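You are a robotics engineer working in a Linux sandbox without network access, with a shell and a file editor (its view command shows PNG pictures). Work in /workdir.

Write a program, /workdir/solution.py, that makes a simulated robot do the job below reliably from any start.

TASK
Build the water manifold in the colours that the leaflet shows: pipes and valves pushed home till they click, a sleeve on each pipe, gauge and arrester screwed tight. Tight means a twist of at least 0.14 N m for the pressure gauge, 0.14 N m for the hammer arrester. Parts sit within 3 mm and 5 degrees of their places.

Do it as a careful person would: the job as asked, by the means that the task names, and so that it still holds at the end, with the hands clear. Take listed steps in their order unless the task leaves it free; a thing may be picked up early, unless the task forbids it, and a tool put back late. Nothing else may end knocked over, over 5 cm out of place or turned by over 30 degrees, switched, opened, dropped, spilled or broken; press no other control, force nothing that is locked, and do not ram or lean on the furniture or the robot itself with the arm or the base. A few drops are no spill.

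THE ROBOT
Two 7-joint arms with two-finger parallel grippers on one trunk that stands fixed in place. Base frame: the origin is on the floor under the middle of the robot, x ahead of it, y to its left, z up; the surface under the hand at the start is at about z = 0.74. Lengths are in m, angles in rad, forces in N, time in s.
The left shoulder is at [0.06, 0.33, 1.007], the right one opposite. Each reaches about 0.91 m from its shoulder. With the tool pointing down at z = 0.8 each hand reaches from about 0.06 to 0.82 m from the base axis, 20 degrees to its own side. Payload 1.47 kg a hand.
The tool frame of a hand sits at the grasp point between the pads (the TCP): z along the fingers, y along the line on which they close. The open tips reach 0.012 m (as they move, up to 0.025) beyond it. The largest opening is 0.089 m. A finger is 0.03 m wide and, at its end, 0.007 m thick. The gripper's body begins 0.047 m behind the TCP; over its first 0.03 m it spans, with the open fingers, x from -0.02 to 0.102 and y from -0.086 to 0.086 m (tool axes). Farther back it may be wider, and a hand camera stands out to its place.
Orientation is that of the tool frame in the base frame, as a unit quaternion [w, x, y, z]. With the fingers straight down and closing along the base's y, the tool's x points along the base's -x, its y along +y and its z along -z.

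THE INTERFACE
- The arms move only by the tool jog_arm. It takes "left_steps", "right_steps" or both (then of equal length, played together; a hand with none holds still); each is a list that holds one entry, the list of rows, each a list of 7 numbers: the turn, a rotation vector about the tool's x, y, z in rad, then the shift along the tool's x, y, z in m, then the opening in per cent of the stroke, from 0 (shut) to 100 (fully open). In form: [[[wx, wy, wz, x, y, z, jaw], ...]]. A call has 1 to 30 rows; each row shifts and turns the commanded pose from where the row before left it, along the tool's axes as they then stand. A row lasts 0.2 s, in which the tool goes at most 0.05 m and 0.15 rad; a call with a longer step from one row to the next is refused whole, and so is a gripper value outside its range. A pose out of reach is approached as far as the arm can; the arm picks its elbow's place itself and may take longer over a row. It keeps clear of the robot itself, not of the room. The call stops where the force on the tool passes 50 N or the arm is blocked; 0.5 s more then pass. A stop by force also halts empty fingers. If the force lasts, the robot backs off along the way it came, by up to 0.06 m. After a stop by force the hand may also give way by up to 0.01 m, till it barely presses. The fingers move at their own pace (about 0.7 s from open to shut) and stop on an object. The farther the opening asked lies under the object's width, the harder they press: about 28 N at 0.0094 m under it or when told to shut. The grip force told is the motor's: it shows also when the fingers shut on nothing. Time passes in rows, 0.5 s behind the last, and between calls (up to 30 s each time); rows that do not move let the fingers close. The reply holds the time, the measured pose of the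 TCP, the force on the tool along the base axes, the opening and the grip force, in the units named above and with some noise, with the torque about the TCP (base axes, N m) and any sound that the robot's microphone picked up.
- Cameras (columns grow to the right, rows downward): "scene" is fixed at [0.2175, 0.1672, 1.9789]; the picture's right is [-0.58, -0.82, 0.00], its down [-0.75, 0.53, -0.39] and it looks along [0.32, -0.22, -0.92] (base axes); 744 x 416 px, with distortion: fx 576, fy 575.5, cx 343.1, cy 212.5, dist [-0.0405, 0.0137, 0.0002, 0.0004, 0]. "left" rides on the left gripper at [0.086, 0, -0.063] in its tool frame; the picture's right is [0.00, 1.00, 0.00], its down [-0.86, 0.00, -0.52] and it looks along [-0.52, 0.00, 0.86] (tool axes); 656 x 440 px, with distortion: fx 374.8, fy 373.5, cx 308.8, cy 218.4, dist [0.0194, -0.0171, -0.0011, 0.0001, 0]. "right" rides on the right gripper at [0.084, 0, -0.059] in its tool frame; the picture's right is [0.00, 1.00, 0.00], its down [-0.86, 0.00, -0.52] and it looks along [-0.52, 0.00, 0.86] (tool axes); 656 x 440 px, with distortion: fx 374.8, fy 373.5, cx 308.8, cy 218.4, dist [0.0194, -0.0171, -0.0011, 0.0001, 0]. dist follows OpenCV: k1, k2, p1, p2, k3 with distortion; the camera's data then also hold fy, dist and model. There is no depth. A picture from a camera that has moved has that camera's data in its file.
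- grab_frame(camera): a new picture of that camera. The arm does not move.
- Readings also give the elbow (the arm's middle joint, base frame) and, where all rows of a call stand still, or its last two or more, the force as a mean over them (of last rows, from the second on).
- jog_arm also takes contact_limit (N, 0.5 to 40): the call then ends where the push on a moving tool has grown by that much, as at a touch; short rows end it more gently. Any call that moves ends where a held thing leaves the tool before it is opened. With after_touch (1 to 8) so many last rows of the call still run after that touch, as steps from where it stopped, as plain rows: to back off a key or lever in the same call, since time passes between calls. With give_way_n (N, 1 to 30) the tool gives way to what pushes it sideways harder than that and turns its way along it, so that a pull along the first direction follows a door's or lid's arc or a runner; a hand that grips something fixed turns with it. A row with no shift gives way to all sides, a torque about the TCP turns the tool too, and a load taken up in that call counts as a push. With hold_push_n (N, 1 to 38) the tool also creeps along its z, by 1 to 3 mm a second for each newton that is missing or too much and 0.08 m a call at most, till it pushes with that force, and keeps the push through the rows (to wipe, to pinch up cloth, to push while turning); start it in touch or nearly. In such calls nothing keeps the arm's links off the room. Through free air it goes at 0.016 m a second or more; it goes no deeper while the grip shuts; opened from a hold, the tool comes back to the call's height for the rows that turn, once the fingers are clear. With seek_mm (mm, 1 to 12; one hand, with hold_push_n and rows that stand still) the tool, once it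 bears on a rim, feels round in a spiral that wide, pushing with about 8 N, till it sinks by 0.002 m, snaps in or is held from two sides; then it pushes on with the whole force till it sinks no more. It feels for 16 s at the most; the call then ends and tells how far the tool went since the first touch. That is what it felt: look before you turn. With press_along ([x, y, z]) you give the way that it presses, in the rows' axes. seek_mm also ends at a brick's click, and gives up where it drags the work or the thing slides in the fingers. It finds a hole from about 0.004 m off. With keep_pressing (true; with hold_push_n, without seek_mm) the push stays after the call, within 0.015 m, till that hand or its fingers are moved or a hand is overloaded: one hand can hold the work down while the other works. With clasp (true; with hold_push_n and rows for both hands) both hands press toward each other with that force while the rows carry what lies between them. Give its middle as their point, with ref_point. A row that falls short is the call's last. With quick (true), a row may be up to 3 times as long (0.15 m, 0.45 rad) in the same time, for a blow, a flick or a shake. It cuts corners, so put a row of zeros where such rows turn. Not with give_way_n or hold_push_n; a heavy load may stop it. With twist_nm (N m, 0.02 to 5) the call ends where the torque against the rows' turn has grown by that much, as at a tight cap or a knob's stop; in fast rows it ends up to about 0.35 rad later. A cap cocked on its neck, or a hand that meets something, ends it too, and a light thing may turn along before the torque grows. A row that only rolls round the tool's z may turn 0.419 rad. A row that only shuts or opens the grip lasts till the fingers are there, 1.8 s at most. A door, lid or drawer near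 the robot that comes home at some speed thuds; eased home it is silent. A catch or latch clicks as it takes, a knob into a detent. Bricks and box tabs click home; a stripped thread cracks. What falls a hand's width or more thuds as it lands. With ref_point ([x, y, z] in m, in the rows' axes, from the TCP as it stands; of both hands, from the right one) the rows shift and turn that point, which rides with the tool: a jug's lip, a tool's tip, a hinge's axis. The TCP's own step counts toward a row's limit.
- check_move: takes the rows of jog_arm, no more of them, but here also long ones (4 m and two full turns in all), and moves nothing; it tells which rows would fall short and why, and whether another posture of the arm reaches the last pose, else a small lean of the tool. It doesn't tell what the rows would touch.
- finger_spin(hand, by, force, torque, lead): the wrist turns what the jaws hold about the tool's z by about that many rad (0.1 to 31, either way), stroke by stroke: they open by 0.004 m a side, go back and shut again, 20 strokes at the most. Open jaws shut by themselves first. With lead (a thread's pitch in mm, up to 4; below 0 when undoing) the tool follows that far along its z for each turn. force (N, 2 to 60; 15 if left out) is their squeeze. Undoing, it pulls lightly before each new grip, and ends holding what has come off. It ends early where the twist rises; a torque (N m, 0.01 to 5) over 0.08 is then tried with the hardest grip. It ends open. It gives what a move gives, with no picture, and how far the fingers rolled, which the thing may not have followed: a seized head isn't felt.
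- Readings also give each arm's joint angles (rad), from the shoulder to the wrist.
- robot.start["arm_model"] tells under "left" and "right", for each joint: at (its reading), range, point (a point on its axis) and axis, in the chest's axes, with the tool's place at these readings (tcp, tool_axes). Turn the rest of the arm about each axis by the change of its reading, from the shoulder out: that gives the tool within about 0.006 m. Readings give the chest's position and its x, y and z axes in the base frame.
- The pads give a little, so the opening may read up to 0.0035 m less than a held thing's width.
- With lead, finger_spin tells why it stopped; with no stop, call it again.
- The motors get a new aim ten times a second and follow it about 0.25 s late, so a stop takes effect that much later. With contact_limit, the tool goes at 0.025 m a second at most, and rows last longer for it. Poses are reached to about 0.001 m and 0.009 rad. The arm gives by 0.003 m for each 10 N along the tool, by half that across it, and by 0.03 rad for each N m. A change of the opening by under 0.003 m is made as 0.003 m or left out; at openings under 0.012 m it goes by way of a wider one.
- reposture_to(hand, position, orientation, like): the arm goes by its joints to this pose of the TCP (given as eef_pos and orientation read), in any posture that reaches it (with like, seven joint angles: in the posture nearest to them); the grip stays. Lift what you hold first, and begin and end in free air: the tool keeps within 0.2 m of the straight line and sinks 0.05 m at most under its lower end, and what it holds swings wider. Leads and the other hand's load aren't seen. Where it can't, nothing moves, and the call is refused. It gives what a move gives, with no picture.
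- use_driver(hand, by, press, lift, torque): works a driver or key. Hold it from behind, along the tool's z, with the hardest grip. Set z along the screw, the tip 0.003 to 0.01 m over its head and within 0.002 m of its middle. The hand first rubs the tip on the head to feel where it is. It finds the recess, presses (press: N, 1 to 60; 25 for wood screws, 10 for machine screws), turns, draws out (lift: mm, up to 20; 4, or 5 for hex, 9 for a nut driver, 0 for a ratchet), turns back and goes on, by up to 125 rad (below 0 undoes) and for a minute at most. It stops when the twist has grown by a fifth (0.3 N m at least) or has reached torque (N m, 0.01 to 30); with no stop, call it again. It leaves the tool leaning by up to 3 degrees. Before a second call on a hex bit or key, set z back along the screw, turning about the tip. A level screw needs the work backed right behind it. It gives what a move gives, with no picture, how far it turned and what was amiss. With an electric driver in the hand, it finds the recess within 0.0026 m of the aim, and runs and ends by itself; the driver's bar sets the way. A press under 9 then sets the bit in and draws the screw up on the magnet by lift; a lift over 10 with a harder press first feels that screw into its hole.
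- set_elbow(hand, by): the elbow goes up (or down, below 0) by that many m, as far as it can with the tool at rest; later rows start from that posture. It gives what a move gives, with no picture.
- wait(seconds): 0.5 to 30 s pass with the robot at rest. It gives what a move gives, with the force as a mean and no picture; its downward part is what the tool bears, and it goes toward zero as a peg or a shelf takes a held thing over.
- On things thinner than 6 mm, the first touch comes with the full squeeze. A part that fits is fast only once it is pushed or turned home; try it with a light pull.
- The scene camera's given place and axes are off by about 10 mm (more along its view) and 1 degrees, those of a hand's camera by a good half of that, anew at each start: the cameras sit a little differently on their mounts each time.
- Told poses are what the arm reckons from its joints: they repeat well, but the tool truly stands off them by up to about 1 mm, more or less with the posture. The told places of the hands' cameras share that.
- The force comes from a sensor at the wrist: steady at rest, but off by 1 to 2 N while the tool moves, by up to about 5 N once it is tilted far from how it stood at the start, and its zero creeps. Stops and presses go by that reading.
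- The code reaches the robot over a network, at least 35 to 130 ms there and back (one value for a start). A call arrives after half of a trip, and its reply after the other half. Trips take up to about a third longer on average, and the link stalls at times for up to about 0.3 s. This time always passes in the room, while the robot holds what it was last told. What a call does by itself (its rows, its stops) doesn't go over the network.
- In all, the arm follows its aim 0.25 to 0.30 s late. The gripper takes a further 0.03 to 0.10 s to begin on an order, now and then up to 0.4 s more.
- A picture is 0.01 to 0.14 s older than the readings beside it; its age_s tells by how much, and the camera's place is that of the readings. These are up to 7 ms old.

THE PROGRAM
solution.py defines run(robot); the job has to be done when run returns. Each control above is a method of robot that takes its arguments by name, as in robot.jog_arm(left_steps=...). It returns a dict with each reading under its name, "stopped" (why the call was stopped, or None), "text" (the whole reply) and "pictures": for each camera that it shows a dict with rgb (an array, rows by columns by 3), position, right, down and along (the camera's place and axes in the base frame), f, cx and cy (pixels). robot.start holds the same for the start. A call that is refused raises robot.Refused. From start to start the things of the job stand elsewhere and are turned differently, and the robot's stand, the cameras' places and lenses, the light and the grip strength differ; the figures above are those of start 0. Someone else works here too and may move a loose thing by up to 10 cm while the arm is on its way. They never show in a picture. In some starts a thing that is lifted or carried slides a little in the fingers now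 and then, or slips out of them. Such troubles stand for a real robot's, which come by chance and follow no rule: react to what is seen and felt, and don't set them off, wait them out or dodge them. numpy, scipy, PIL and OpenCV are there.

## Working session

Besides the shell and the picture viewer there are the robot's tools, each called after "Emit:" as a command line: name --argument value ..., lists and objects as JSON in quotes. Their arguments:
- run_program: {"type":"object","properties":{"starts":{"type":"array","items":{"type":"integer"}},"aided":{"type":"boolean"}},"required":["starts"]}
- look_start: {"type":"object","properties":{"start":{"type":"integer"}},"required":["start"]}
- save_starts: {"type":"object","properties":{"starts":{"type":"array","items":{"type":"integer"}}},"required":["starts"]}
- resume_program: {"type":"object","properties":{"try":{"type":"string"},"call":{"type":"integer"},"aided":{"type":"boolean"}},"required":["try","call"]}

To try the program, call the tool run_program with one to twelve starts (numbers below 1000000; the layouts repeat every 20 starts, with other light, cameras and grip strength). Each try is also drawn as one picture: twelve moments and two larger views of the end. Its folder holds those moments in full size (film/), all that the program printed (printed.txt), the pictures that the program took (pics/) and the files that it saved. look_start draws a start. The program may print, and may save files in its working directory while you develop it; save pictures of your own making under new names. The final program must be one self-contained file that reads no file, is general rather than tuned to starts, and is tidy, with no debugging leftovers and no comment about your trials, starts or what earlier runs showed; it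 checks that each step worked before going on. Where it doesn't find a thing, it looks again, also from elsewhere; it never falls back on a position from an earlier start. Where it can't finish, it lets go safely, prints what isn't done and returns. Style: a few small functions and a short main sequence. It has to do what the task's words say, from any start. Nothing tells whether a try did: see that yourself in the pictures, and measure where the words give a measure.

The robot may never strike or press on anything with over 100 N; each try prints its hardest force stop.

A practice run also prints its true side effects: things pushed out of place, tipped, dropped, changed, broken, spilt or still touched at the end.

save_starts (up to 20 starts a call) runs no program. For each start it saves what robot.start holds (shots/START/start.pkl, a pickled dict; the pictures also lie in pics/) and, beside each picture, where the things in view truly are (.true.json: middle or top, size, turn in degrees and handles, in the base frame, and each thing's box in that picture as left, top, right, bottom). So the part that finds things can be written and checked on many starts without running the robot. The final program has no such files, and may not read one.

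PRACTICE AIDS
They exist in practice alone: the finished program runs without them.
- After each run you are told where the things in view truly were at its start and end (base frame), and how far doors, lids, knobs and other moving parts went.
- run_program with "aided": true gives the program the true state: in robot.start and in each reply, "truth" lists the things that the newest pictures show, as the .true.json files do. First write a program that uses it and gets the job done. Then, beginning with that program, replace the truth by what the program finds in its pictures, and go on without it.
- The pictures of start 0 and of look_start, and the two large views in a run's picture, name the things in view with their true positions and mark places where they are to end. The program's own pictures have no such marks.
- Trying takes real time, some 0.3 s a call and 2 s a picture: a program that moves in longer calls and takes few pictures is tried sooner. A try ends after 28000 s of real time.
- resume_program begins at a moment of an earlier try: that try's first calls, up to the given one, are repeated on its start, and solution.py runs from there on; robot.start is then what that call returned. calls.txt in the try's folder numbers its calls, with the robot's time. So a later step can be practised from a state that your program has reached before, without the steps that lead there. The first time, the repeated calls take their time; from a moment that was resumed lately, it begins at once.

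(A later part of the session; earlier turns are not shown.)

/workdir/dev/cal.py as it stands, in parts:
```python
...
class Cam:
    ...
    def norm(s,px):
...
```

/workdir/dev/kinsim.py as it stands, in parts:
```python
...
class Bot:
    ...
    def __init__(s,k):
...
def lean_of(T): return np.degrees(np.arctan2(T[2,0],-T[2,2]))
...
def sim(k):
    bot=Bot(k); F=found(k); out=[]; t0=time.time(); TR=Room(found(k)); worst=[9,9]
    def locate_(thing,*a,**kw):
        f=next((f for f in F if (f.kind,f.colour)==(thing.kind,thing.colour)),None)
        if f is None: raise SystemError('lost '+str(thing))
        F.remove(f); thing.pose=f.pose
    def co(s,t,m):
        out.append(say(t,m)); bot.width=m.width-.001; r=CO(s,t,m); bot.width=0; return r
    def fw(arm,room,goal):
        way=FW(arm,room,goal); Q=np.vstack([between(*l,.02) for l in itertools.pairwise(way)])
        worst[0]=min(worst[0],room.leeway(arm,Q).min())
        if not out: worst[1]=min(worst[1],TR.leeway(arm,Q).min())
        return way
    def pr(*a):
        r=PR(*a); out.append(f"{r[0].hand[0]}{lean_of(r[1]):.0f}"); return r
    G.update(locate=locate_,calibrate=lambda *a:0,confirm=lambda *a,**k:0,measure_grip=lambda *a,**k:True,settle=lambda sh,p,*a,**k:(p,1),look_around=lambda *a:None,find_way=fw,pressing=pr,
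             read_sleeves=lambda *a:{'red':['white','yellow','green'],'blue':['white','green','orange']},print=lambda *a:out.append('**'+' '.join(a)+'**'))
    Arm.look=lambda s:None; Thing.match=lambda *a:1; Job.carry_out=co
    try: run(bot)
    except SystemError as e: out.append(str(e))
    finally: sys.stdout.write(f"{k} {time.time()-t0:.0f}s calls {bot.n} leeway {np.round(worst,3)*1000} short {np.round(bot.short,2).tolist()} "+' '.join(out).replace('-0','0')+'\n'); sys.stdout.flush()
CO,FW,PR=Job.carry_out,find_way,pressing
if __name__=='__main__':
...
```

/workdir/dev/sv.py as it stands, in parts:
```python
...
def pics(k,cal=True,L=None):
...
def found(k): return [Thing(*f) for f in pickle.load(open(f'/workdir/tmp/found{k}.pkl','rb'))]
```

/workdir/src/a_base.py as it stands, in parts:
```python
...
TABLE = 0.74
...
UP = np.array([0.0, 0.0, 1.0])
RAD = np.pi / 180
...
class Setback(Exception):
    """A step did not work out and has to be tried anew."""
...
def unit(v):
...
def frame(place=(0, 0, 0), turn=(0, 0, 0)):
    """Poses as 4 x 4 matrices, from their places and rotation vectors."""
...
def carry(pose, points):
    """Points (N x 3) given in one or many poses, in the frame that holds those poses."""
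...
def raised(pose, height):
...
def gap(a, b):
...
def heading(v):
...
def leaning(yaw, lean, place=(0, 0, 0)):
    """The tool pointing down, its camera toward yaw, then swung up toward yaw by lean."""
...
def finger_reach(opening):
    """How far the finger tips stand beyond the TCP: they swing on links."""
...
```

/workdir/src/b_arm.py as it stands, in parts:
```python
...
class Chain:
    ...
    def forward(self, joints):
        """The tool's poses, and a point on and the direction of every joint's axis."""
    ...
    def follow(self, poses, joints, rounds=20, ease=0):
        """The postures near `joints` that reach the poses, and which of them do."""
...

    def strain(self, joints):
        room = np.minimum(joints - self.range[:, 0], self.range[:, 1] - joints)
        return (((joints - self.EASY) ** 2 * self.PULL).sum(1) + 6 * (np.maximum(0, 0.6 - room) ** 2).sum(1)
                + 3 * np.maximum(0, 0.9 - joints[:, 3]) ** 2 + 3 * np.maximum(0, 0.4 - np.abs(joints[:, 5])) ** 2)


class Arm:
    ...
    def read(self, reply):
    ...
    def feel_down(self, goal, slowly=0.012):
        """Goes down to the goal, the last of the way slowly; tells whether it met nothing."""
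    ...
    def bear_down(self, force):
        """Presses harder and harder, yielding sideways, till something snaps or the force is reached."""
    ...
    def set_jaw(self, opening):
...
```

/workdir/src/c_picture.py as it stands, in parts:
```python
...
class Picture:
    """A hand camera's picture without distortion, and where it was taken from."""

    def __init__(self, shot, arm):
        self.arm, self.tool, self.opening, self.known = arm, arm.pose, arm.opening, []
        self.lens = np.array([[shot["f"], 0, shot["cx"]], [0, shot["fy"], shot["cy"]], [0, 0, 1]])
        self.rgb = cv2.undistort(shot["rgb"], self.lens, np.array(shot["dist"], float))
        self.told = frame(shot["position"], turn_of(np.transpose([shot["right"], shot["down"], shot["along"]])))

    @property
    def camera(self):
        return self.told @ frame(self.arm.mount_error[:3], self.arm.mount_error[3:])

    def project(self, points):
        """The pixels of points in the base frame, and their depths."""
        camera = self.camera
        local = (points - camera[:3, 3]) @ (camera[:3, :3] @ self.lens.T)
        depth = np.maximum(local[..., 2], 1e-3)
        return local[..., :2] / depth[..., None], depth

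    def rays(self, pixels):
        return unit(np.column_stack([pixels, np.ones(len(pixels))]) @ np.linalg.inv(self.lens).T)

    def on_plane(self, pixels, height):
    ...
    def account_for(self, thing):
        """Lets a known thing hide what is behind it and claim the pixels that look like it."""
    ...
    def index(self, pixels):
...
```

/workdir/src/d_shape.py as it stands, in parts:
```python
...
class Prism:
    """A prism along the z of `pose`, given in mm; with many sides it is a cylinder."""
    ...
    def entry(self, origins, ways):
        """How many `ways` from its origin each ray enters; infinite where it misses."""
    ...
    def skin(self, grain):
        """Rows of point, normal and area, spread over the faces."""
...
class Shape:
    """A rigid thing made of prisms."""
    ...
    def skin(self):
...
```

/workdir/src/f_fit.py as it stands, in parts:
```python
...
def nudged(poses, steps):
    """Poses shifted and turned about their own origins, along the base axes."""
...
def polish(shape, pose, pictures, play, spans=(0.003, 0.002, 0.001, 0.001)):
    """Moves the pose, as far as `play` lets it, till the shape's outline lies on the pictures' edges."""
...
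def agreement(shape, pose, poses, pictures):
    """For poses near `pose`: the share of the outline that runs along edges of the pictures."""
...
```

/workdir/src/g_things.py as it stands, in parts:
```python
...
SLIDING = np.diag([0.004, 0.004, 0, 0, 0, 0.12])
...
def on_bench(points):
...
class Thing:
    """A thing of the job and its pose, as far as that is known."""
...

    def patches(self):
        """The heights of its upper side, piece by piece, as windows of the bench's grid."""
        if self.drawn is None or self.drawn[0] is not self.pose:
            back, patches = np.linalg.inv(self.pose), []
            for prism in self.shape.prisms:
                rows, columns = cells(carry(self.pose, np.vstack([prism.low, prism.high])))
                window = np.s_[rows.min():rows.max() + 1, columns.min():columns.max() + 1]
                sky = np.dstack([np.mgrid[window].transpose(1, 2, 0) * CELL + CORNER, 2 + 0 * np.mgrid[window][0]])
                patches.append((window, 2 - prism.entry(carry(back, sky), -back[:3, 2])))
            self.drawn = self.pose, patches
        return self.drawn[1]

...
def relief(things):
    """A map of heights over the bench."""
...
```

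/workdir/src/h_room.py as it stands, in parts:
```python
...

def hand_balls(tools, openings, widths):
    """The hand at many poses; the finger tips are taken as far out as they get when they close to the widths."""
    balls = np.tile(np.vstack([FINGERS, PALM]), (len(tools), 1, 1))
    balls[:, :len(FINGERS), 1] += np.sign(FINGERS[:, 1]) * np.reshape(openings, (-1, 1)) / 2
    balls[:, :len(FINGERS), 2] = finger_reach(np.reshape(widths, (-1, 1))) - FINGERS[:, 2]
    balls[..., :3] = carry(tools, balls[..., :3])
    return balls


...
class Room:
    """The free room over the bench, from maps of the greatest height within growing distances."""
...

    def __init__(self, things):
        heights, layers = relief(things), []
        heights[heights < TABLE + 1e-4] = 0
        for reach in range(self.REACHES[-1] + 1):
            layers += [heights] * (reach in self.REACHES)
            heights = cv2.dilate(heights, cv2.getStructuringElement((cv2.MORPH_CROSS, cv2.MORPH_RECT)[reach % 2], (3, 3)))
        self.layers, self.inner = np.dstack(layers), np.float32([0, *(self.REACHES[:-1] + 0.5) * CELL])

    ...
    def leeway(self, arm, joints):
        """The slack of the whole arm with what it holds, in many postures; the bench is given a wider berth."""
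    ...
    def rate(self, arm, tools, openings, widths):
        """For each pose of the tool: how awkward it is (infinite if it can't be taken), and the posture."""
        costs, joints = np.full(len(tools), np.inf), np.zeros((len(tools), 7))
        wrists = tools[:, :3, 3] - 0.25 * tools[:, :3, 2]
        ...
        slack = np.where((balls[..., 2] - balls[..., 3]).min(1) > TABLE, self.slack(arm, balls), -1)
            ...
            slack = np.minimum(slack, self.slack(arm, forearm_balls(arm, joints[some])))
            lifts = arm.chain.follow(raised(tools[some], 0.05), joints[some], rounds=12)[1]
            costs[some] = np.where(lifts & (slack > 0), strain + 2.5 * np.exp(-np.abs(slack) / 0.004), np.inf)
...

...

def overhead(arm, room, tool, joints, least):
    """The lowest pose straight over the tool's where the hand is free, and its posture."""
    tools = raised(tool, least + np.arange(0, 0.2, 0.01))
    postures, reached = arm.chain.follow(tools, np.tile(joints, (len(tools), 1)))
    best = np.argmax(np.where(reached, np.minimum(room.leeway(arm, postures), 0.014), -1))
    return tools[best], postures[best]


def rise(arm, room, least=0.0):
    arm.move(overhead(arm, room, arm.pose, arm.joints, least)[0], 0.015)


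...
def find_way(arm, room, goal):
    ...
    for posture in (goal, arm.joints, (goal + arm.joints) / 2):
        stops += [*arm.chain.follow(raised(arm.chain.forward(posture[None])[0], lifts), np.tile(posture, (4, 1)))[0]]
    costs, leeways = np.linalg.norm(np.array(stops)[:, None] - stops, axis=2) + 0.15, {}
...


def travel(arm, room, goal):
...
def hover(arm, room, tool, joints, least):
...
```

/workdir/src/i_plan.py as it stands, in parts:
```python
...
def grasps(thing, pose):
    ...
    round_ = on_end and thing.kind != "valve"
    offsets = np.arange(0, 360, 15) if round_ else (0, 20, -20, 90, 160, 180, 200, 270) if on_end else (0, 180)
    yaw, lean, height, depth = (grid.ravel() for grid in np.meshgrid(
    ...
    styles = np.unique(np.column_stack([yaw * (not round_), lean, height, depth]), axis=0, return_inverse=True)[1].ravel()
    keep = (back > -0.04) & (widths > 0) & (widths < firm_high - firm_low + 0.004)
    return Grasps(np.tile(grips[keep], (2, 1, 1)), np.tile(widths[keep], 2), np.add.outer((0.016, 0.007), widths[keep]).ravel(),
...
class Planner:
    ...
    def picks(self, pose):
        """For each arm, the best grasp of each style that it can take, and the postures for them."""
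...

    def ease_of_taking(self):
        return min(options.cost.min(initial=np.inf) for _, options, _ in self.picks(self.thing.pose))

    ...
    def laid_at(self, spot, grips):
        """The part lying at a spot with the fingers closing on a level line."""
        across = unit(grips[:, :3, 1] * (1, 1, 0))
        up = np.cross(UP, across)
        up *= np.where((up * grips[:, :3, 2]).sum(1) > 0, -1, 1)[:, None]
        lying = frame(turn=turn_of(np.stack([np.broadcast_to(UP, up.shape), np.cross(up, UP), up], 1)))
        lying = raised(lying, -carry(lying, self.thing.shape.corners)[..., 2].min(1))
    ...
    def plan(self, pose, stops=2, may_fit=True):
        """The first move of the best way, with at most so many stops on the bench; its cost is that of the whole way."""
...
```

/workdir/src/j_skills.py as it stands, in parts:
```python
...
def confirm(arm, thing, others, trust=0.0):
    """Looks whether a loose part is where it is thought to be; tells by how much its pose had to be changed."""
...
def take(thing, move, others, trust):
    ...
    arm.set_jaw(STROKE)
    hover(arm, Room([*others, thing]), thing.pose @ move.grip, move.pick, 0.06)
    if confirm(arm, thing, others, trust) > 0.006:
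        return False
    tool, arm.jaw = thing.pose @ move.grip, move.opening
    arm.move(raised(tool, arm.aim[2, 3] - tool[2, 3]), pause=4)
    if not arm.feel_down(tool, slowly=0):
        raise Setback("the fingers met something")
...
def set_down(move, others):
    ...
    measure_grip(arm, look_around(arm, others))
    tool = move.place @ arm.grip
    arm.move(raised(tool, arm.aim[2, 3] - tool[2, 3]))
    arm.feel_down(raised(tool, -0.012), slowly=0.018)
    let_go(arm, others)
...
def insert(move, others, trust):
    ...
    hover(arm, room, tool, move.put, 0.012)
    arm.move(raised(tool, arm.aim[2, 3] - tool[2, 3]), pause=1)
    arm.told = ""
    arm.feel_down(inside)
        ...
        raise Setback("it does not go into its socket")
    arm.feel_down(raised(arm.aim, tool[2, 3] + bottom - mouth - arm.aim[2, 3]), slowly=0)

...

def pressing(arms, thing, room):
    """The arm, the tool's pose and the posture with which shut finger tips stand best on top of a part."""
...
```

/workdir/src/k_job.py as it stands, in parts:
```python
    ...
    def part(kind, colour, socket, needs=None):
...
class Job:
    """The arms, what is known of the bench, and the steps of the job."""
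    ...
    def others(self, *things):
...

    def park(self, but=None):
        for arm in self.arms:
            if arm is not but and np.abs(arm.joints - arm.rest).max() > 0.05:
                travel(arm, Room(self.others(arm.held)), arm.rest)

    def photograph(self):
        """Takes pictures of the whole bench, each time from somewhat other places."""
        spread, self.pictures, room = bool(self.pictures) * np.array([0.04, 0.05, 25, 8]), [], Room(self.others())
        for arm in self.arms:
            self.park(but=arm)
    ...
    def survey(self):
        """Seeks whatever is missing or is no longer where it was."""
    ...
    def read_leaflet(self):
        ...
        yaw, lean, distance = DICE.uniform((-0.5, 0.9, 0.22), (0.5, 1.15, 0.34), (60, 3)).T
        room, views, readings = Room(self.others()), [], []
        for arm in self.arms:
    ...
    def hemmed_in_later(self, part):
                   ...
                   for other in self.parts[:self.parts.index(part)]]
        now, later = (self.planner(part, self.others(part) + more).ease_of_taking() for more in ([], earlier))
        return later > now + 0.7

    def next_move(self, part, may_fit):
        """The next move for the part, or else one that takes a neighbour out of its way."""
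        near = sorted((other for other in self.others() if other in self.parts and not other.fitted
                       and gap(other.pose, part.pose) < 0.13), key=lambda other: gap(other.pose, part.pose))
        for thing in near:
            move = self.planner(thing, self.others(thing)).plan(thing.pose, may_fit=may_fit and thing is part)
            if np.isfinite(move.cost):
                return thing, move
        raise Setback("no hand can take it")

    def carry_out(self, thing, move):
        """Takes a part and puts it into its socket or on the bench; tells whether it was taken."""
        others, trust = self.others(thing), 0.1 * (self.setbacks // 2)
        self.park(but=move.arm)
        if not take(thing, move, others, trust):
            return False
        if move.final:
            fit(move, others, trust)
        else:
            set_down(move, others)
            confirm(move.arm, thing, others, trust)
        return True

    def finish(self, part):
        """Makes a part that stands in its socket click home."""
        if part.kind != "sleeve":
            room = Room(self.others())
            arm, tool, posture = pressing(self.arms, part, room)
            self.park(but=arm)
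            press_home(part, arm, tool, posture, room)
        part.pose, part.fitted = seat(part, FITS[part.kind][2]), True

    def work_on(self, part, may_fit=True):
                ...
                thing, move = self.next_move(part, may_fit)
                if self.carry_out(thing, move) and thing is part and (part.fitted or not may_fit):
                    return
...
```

View /workdir/tmp/m.png

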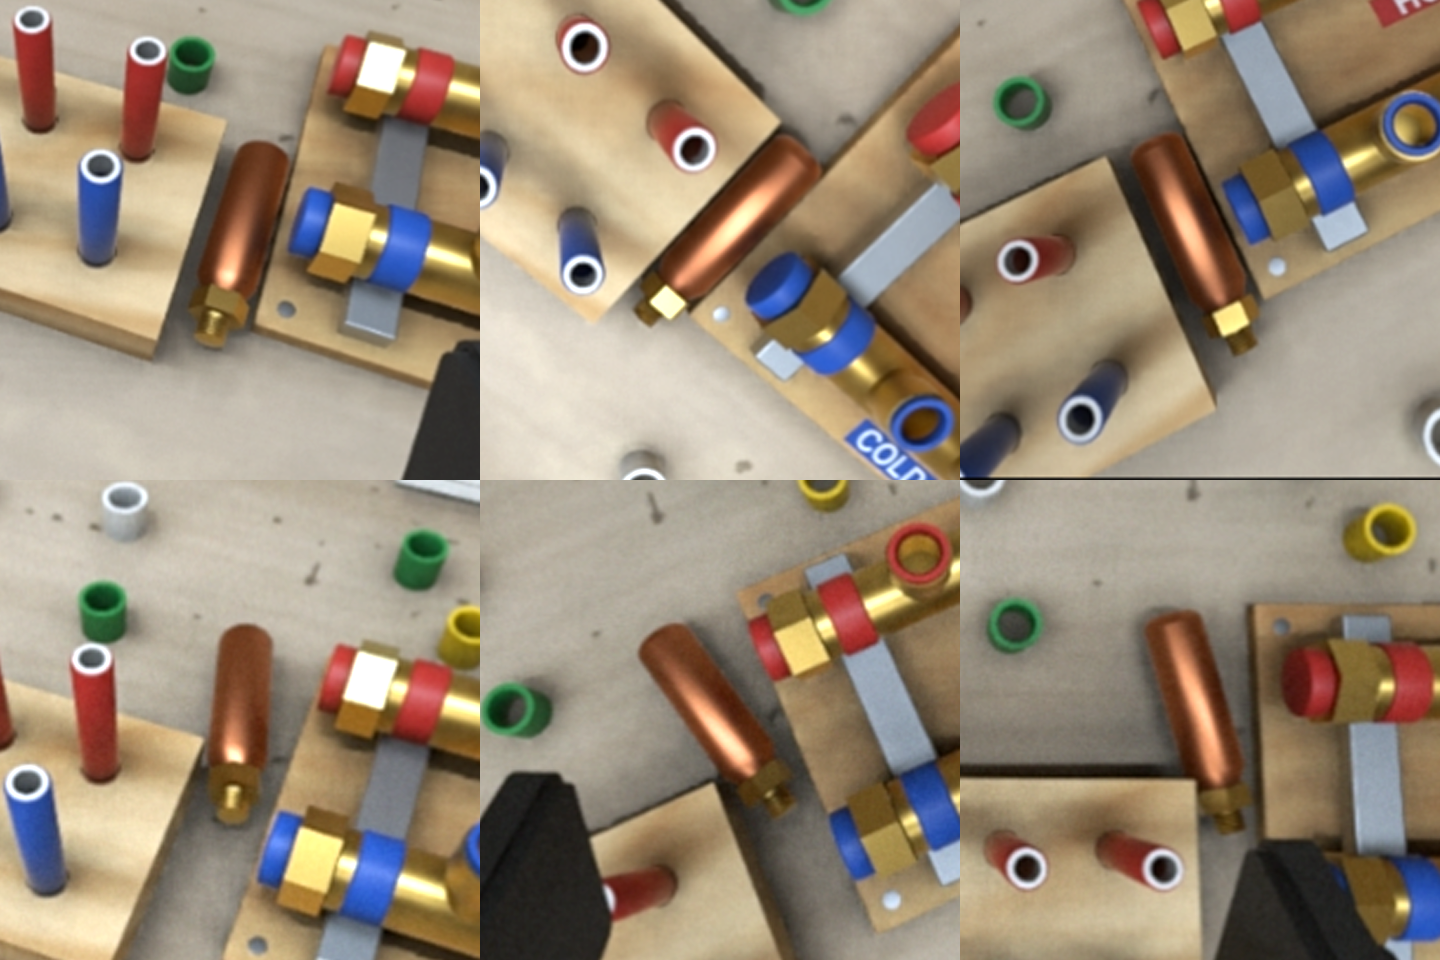

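```bash
cd /workdir; python3 - <<'EOF'
def sub(f,*pairs):
    s=open(f).read()
    for a,b in pairs:
        assert a in s,(f,a); s=s.replace(a,b)
    open(f,'w').write(s)
sub('src/b_arm.py',('''    def strain(self, joints):''','''    def lift(self, tools, heights, slant):
        """The tool's poses so much higher, with the wrist leaning in toward the shoulder by `slant` rad for each m."""
        tools = raised(tools, heights)
        across = np.cross(unit((tools[:, :3, 3] - self.points[0]) * (1, 1, 0)), UP)
        return nudged(tools, np.hstack([0 * across, across * slant * np.reshape(heights, (-1, 1))]))

    def strain(self, joints):'''))
s=open('src/h_room.py').read()
a=s.index('def overhead('); b=s.index('def rise(')
s=s[:a]+'''def overhead(arm, room, tool, joints, least):
    """The lowest pose over the tool's where the hand is free, and its posture; straight over it where the arm reaches."""
    heights = least + np.arange(0, 0.2, 0.01)
    tools = np.vstack([arm.chain.lift(tool, heights, slant) for slant in (0, SLANT)])
    postures, reached = arm.chain.follow(tools, np.tile(joints, (len(tools), 1)))
    best = np.argmax(np.where(reached & (postures[:, 3] > 0.5), np.minimum(room.leeway(arm, postures), 0.014), -1))
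    return tools[best], postures[best]


'''+s[b:]
s=s.replace("lifts = arm.chain.follow(raised(tools[some], 0.05), joints[some], rounds=12)[1]","lifts = arm.chain.follow(arm.chain.lift(tools[some], 0.06, SLANT), joints[some], rounds=12)[1]")
s=s.replace("""        stops += [*arm.chain.follow(raised(arm.chain.forward(posture[None])[0], lifts), np.tile(posture, (4, 1)))[0]]""","""        tools = arm.chain.lift(arm.chain.forward(posture[None])[0], lifts, SLANT / 2)
        stops += [*arm.chain.follow(tools, np.tile(posture, (len(lifts), 1)))[0]]""")
s=s.replace("def hand_balls(","SLANT = 1.4\n\n\ndef hand_balls(",1).replace("/ 1000\n\n\nSLANT","/ 1000\nSLANT")
s=s.replace('''    def __init__(self, things):
        heights, layers = relief(things), []
''','''    def __init__(self, things, clutter=0.0):
        heights, layers = np.maximum(relief(things), np.float32(TABLE + clutter)), []
''')
open('src/h_room.py','w').write(s)

sub('src/i_plan.py',
("(0, 20, -20, 90, 160, 180, 200, 270) if on_end else (0, 180)","(0, 20, -20, 90, 160, 180, 200, 270) if on_end else (0, 180, 90, 270)"),
("    keep = (back > -0.04) & (widths > 0) & (widths < firm_high - firm_low + 0.004)","    endwise = np.abs(grips[:, 2, 1]) > 0.5\n    costs += endwise * (0.5 + 2 * np.abs(lean))\n    keep = (back > -0.04) & (widths > 0) & (widths < np.minimum(firm_high - firm_low + 0.004, 0.073)) & ~(endwise & (height != 0))"),
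('''        across = unit(grips[:, :3, 1] * (1, 1, 0))
        up = np.cross(UP, across)
        up *= np.where((up * grips[:, :3, 2]).sum(1) > 0, -1, 1)[:, None]
''','''        up = unit(grips[:, :3, 2] * (-1, -1, 0) + 1e-6 * grips[:, :3, 0] * (1, 1, 0))
'''))

s=open('src/j_skills.py').read()
a=s.index('def pressing(')
s=s[:a]+'''def pressing(arms, room, points):
    """The cost, arm, tool's pose and posture with which the shut finger tips best stand on each of the points."""
    yaw, lean = (grid.ravel() for grid in np.meshgrid(np.arange(0, 360, 15) * RAD, np.array([0, 12, 24, -12]) * RAD))
    tips = frame(np.column_stack([0.015 * np.sign(lean), 0 * lean, 0 * lean - finger_reach(0)]))
    tools, choices = [leaning(yaw, lean, point) @ tips for point in points], []
    for arm in arms:
        costs, postures = zip(*(room.rate(arm, poses, 0, 0) for poses in tools))
        costs = np.max(costs, axis=0) + 10 * np.abs(lean) + 0.3 * np.linalg.norm(postures[0] - arm.joints, axis=1)
        choices += [(costs.min(), arm, tools[0][costs.argmin()], postures[0][costs.argmin()])]
    return min(choices, key=lambda choice: choice[0])


def touch(arm, room, tool, posture):
    """Sets the shut finger tips on a part; gives the pose from which they came down."""
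    hover(arm, room, tool, posture, 0.02)
    above, arm.told = arm.aim, ""
    arm.set_jaw(0)
    if arm.feel_down(raised(tool, -0.005)) or gap(arm.pose, tool) > 0.005:
        raise Setback("the fingers did not meet its top")
    return above


def press_home(arm, room, tool, posture):
    above = touch(arm, room, tool, posture)
    arm.bear_down(42)
    arm.move(above, 0.01)
    if "snap" not in arm.told:
        raise Setback("it did not click")


def draw_out(arm, room, tool, posture, shift):
    """Slides a part that can't be gripped over the bench, with the finger tips on top of it."""
    touch(arm, room, tool, posture)
    arm.bear_down(6)
    arm.move(frame(shift) @ arm.aim, 0.004, contact_limit=20)
    rise(arm, room, 0.06)
'''
s=s.replace('''    hover(arm, Room([*others, thing]), thing.pose @ move.grip, move.pick, 0.06)
    if confirm(arm, thing, others, trust) > 0.006:
        return False
    tool, arm.jaw = thing.pose @ move.grip, move.opening
    arm.move(raised(tool, arm.aim[2, 3] - tool[2, 3]), pause=4)
    if not arm.feel_down(tool, slowly=0):''','''    planned = thing.pose
    hover(arm, Room([*others, thing]), planned @ move.grip, move.pick, 0.06)
    if confirm(arm, thing, others, trust) > 0.006:
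        return False
    arm.jaw = move.opening
    arm.move(thing.pose @ np.linalg.inv(planned) @ arm.aim, pause=4)
    if not arm.feel_down(thing.pose @ move.grip, slowly=0):''')
s=s.replace('''    tool = move.place @ arm.grip
    arm.move(raised(tool, arm.aim[2, 3] - tool[2, 3]))
    arm.feel_down(raised(tool, -0.012), slowly=0.018)''','''    arm.feel_down(raised(move.place @ arm.grip, -0.012), slowly=0.018)''')
s=s.replace('''    arm.move(raised(tool, arm.aim[2, 3] - tool[2, 3]), pause=1)
    arm.told = ""''','''    arm.told = ""''')
s=s.replace("arm.feel_down(raised(arm.aim, tool[2, 3] + bottom - mouth - arm.aim[2, 3]), slowly=0)","arm.feel_down(raised(arm.aim, min(0, tool[2, 3] + bottom - mouth - arm.aim[2, 3])), slowly=0)")
open('src/j_skills.py','w').write(s)

sub('src/g_things.py',('''    def patches(self):''','''    @property
    def top(self):
        """The point of its upper side over its middle."""
        back = np.linalg.inv(self.pose)
        return self.pose[:3, 3] + UP * (1 - min(prism.entry(back[:3, 2], -back[:3, 2]) for prism in self.shape.prisms))

    def patches(self):'''))
sub('src/k_job.py',
('''    def park(self, but=None):''','''    def room(self, *without):
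        """The free room; till the parts are listed, they may stand anywhere."""
        return Room(self.others(*without), 0.0 if self.parts else 0.105)

    def park(self, but=None):'''),
("travel(arm, Room(self.others(arm.held)), arm.rest)","travel(arm, self.room(arm.held), arm.rest)"),
("[], Room(self.others())\n","[], self.room()\n"),
("room, views, readings = Room(self.others()), [], []","room, views, readings = self.room(), [], []"),
("return later > now + 0.7","return later > min(now + 0.7, 2.5)"),
("self.planner(part, self.others(part) + more).ease_of_taking() for","self.planner(part, self.others(part) + more).ease_of_taking(part.pose)\n                      for"),
('''            room = Room(self.others())
            arm, tool, posture = pressing(self.arms, part, room)
            self.park(but=arm)
            press_home(part, arm, tool, posture, room)''','''            cost, arm, tool, posture = pressing(self.arms, self.room(part), [part.top])
            if np.isinf(cost):
                raise Setback("no hand can press it")
            self.park(but=arm)
            press_home(arm, self.room(), tool, posture)'''),
('''        near = sorted((other for other in self.others() if other in self.parts and not other.fitted
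                       and gap(other.pose, part.pose) < 0.13), key=lambda other: gap(other.pose, part.pose))
        for thing in near:
            move = self.planner(thing, self.others(thing)).plan(thing.pose, may_fit=may_fit and thing is part)
            if np.isfinite(move.cost):
                return thing, move
        raise Setback("no hand can take it")
''','''        near = sorted((other for other in self.others() if other in self.parts and not other.fitted
                       and gap(other.pose, part.pose) < 0.13), key=lambda other: gap(other.pose, part.pose))
        for thing in near:
            move = self.planner(thing, self.others(thing)).plan(thing.pose, may_fit=may_fit and thing is part)
            if np.isfinite(move.cost):
                return thing, move
            if thing is part and np.isinf(self.planner(part, self.others(*near)).ease_of_taking(part.pose)):
                break
        return part, None

    def slide_free(self, part):
        """Slides a part along itself to where a hand can take it."""
        planner, best = self.planner(part, self.others(part)), (np.inf,)
        for distance, turn in itertools.product((0.03, 0.06, 0.09, 0.12), np.arange(0, 360, 45) * RAD):
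            shift = frame(turn=(heading(part.pose[:3, 2]) + turn) * UP)[:3, 0] * distance
            shifts = np.linspace(0, 1, 9)[:, None] * shift
            swept = planner.room.distance(carry(frame(shifts) @ part.pose, part.shape.skin[0][::5, :3])).min(1)
            if np.all(swept >= min(swept[0], 0)) and on_bench(part.top + 2 * shift):
                cost, *choice = pressing(self.arms, planner.room, part.top + shifts)
                cost += planner.ease_of_taking(frame(shift) @ part.pose) + 5 * distance + 3 * abs(np.sin(turn))
                best = min(best, (cost, *choice, shift), key=lambda option: option[0])
        if np.isinf(best[0]):
            raise Setback("no hand can take it")
        _, arm, tool, posture, shift = best
        self.park(but=arm)
        draw_out(arm, self.room(), tool, posture, shift)
        part.pose = None
        self.survey()
'''),
('''                if self.carry_out(thing, move) and''','''                if move is None:
                    self.slide_free(part)
                elif self.carry_out(thing, move) and'''))
sub('src/i_plan.py',('''    def ease_of_taking(self):
        return min(options.cost.min(initial=np.inf) for _, options, _ in self.picks(self.thing.pose))''','''    def ease_of_taking(self, pose):
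        return min(options.cost.min(initial=np.inf) for _, options, _ in self.picks(pose))'''))
sub('dev/kinsim.py',('''out.append(f"{r[0].hand[0]}{lean_of(r[1]):.0f}")''','''len(a[2])==1 and out.append(f"{r[1].hand[0]}{lean_of(r[2]):.0f}")'''),
("    G.update(","    def do(arm,room,tool,posture,shift):\n        out.append(f'DRAW{np.round(shift,2)}'); t=min(J[0].parts,key=lambda t:np.linalg.norm(t.pose[:2,3]-tool[:2,3])); F.append(Thing(t.kind,t.colour,frame(shift)@t.pose)); DO(arm,room,tool,posture,shift)\n    G.update(draw_out=do,"),
("CO,FW,PR=Job.carry_out,find_way,pressing","CO,FW,PR,DO,JI,J=Job.carry_out,find_way,pressing,draw_out,Job.__init__,[]\ndef ji(s,r): JI(s,r); J[:]=[s]\nJob.__init__=ji"))
EOF
cd dev; cat > x.py <<'EOF'
from sv import *
import sv
R=[]
for k in (0,2,3,5,6,8,10,14,15,17):
    a,P=pics(k); P=P[:12]; F=found(k)
    for p in P:
        for t in F:
            if t.kind!='rack': p.account_for(t)
    best=[]
    for w in (55,56.5,58,60):
        for l in (105,106.5,108,110):
            sh=Shape([Prism("wood",(w,l),0,30,4)],grain=.008); pose=polish(sh,F[2].pose,P,SLIDING); best.append((round(float(agreement(sh,pose,pose[None],P)[0]),2),w,l,pose))
    best.sort(key=lambda b:-b[0]); pose=best[0][3]
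    print(k,[b[:3] for b in best[:3]],np.round((pose-F[2].pose)[:2,3]*1000,1),np.round(np.sort(np.abs(carry(np.linalg.inv(pose),np.array([t.pose[:3,3] for t in F[3:9]]))[:,:2].T*1000)),0).tolist())
EOF
(OMP_NUM_THREADS=1 timeout 560 python3 x.py > ../tmp/x.txt 2>&1; OMP_NUM_THREADS=1 timeout 400 python3 kinsim.py "[1,15,11]" > ../tmp/k0.txt 2>&1) & OMP_NUM_THREADS=1 timeout 540 python3 kinsim.py "[6,7,4,14]" > ../tmp/k1.txt 2>&1; wait; cat ../tmp/x.txt ../tmp/k0.txt ../tmp/k1.txt
```

```text
0 [(0.82, 58, 108), (0.75, 58, 110), (0.75, 60, 108)] [0. 2.] [[28.0, 28.0, 28.0, 28.0, 28.0, 28.0], [24.0, 24.0, 24.0, 24.0, 72.0, 72.0]]
2 [(0.76, 58, 105), (0.74, 58, 106.5), (0.74, 58, 110)] [0.  2.2] [[28.0, 28.0, 28.0, 28.0, 28.0, 28.0], [21.0, 21.0, 27.0, 27.0, 69.0, 69.0]]
3 [(0.87, 58, 108), (0.81, 58, 110), (0.8, 58, 106.5)] [ 0. -0.] [[28.0, 28.0, 28.0, 28.0, 28.0, 28.0], [23.0, 24.0, 24.0, 24.0, 72.0, 72.0]]
5 [(0.83, 58, 108), (0.79, 58, 106.5), (0.78, 60, 108)] [ 0. -0.] [[28.0, 28.0, 28.0, 28.0, 28.0, 28.0], [23.0, 24.0, 24.0, 24.0, 72.0, 72.0]]
6 [(0.68, 58, 105), (0.64, 58, 106.5), (0.64, 58, 108)] [ 0.  -0.7] [[28.0, 28.0, 28.0, 28.0, 28.0, 28.0], [11.0, 11.0, 37.0, 37.0, 59.0, 59.0]]
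8 [(0.84, 58, 108), (0.78, 58, 106.5), (0.78, 58, 110)] [-0. -0.] [[27.0, 28.0, 28.0, 28.0, 28.0, 28.0], [24.0, 24.0, 24.0, 24.0, 72.0, 72.0]]
10 [(0.87, 58, 108), (0.79, 58, 106.5), (0.79, 58, 110)] [0.4 2.5] [[28.0, 28.0, 28.0, 28.0, 28.0, 28.0], [24.0, 24.0, 24.0, 24.0, 72.0, 72.0]]
14 [(0.83, 58, 108), (0.77, 58, 106.5), (0.77, 58, 110)] [0. 0.] [[28.0, 28.0, 28.0, 28.0, 28.0, 28.0], [24.0, 24.0, 24.0, 25.0, 72.0, 72.0]]
15 [(0.78, 58, 108), (0.73, 58, 106.5), (0.73, 58, 110)] [ 0. -0.] [[28.0, 28.0, 28.0, 28.0, 28.0, 28.0], [24.0, 24.0, 24.0, 24.0, 72.0, 72.0]]
17 [(0.84, 58, 108), (0.78, 58, 110), (0.78, 60, 108)] [-0. -0.] [[28.0, 28.0, 28.0, 28.0, 28.0, 28.0], [24.0, 24.0, 24.0, 24.0, 72.0, 72.0]]
1 22s calls 170 leeway [15. 27.] short [] vRL(10,0)4.3 gRF(0,0)0.1 aLS(30,-60)2.2 aRF(0,0)0.0 pLF(10,10)0.5 r0 pLF(10,10)0.7 r0 **red pipe: the fingers did not meet its top** lost red pipe
15 29s calls 163 leeway [14. 27.] short [] DRAW[0.02 0.02 0.  ] **blue valve: the fingers did not meet its top** vLL(30,30)5.3 gLF(0,0)0.1 aRS(45,-45)2.2 aRF(0,0)0.0 pLF(-10,-10)0.3 l0 **red pipe: the fingers did not meet its top** lost red pipe
11 25s calls 138 leeway [15. 27.] short [] gLF(0,0)0.1 aLL(-20,-20)3.7 aRS(-30,60)2.0 aRF(0,0)0.0 pLF(0,0)0.2 l0 **red pipe: the fingers did not meet its top** lost red pipe
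6 29s calls 205 leeway [15. 27.] short [] DRAW[ 0.12 0.    0.  ] **arrester: the fingers did not meet its top** aLL(20,20)6.1 gLS(10,10)1.4 sLS(-10,-10)2.5 gRF(0,0)0.0 aLS(-30,60)1.9 aRF(0,0)0.1 pLF(0,0)0.3 l0 **red pipe: the fingers did not meet its top** lost red pipe
7 18s calls 142 leeway [16. 27.] short [] gLS(0,0)1.3 gRF(0,0)0.0 aLS(45,-45)2.9 aRF(0,0)0.6 pLF(10,10)0.5 l12 **red pipe: the fingers did not meet its top** lost red pipe
4 22s calls 153 leeway [15. 27.] short [] sLS(20,20)2.0 vLL(20,0)6.0 gRF(0,0)0.1 aLS(45,-45)2.0 aRF(0,0)0.0 pLF(0,0)0.3 l0 **red pipe: the fingers did not meet its top** lost red pipe
14 24s calls 138 leeway [15. 27.] short [] gLF(0,0)0.1 aLL(-10,-10)5.6 aRS(45,-45)2.3 aRF(0,0)0.0 pLF(0,0)0.2 l0 **red pipe: the fingers did not meet its top** lost red pipe
```

```bash
cd /workdir; ls; ls src dev; wc -l src/*.py
```

```text
dev
pics
runs
shots
solution.py
src
start0
tmp
dev:
acc.py
arm.py
base.py
build.py
cal.py
cstat.py
det.py
dims.py
fake.py
fing.py
kin.py
kinsim.py
lv.py
model0.py
mont.py
orth.py
recal.py
slog.py
sv.py
t_log.py
t_survey.py
top.py
x.py

src:
a_base.py
b_arm.py
c_picture.py
d_shape.py
e_models.py
f_fit.py
g_things.py
h_room.py
i_plan.py
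j_skills.py
k_job.py
   85 src/a_base.py
  159 src/b_arm.py
  137 src/c_picture.py
   99 src/d_shape.py
  103 src/e_models.py
  113 src/f_fit.py
  131 src/g_things.py
  137 src/h_room.py
  143 src/i_plan.py
  184 src/j_skills.py
  271 src/k_job.py
 1562 total
```

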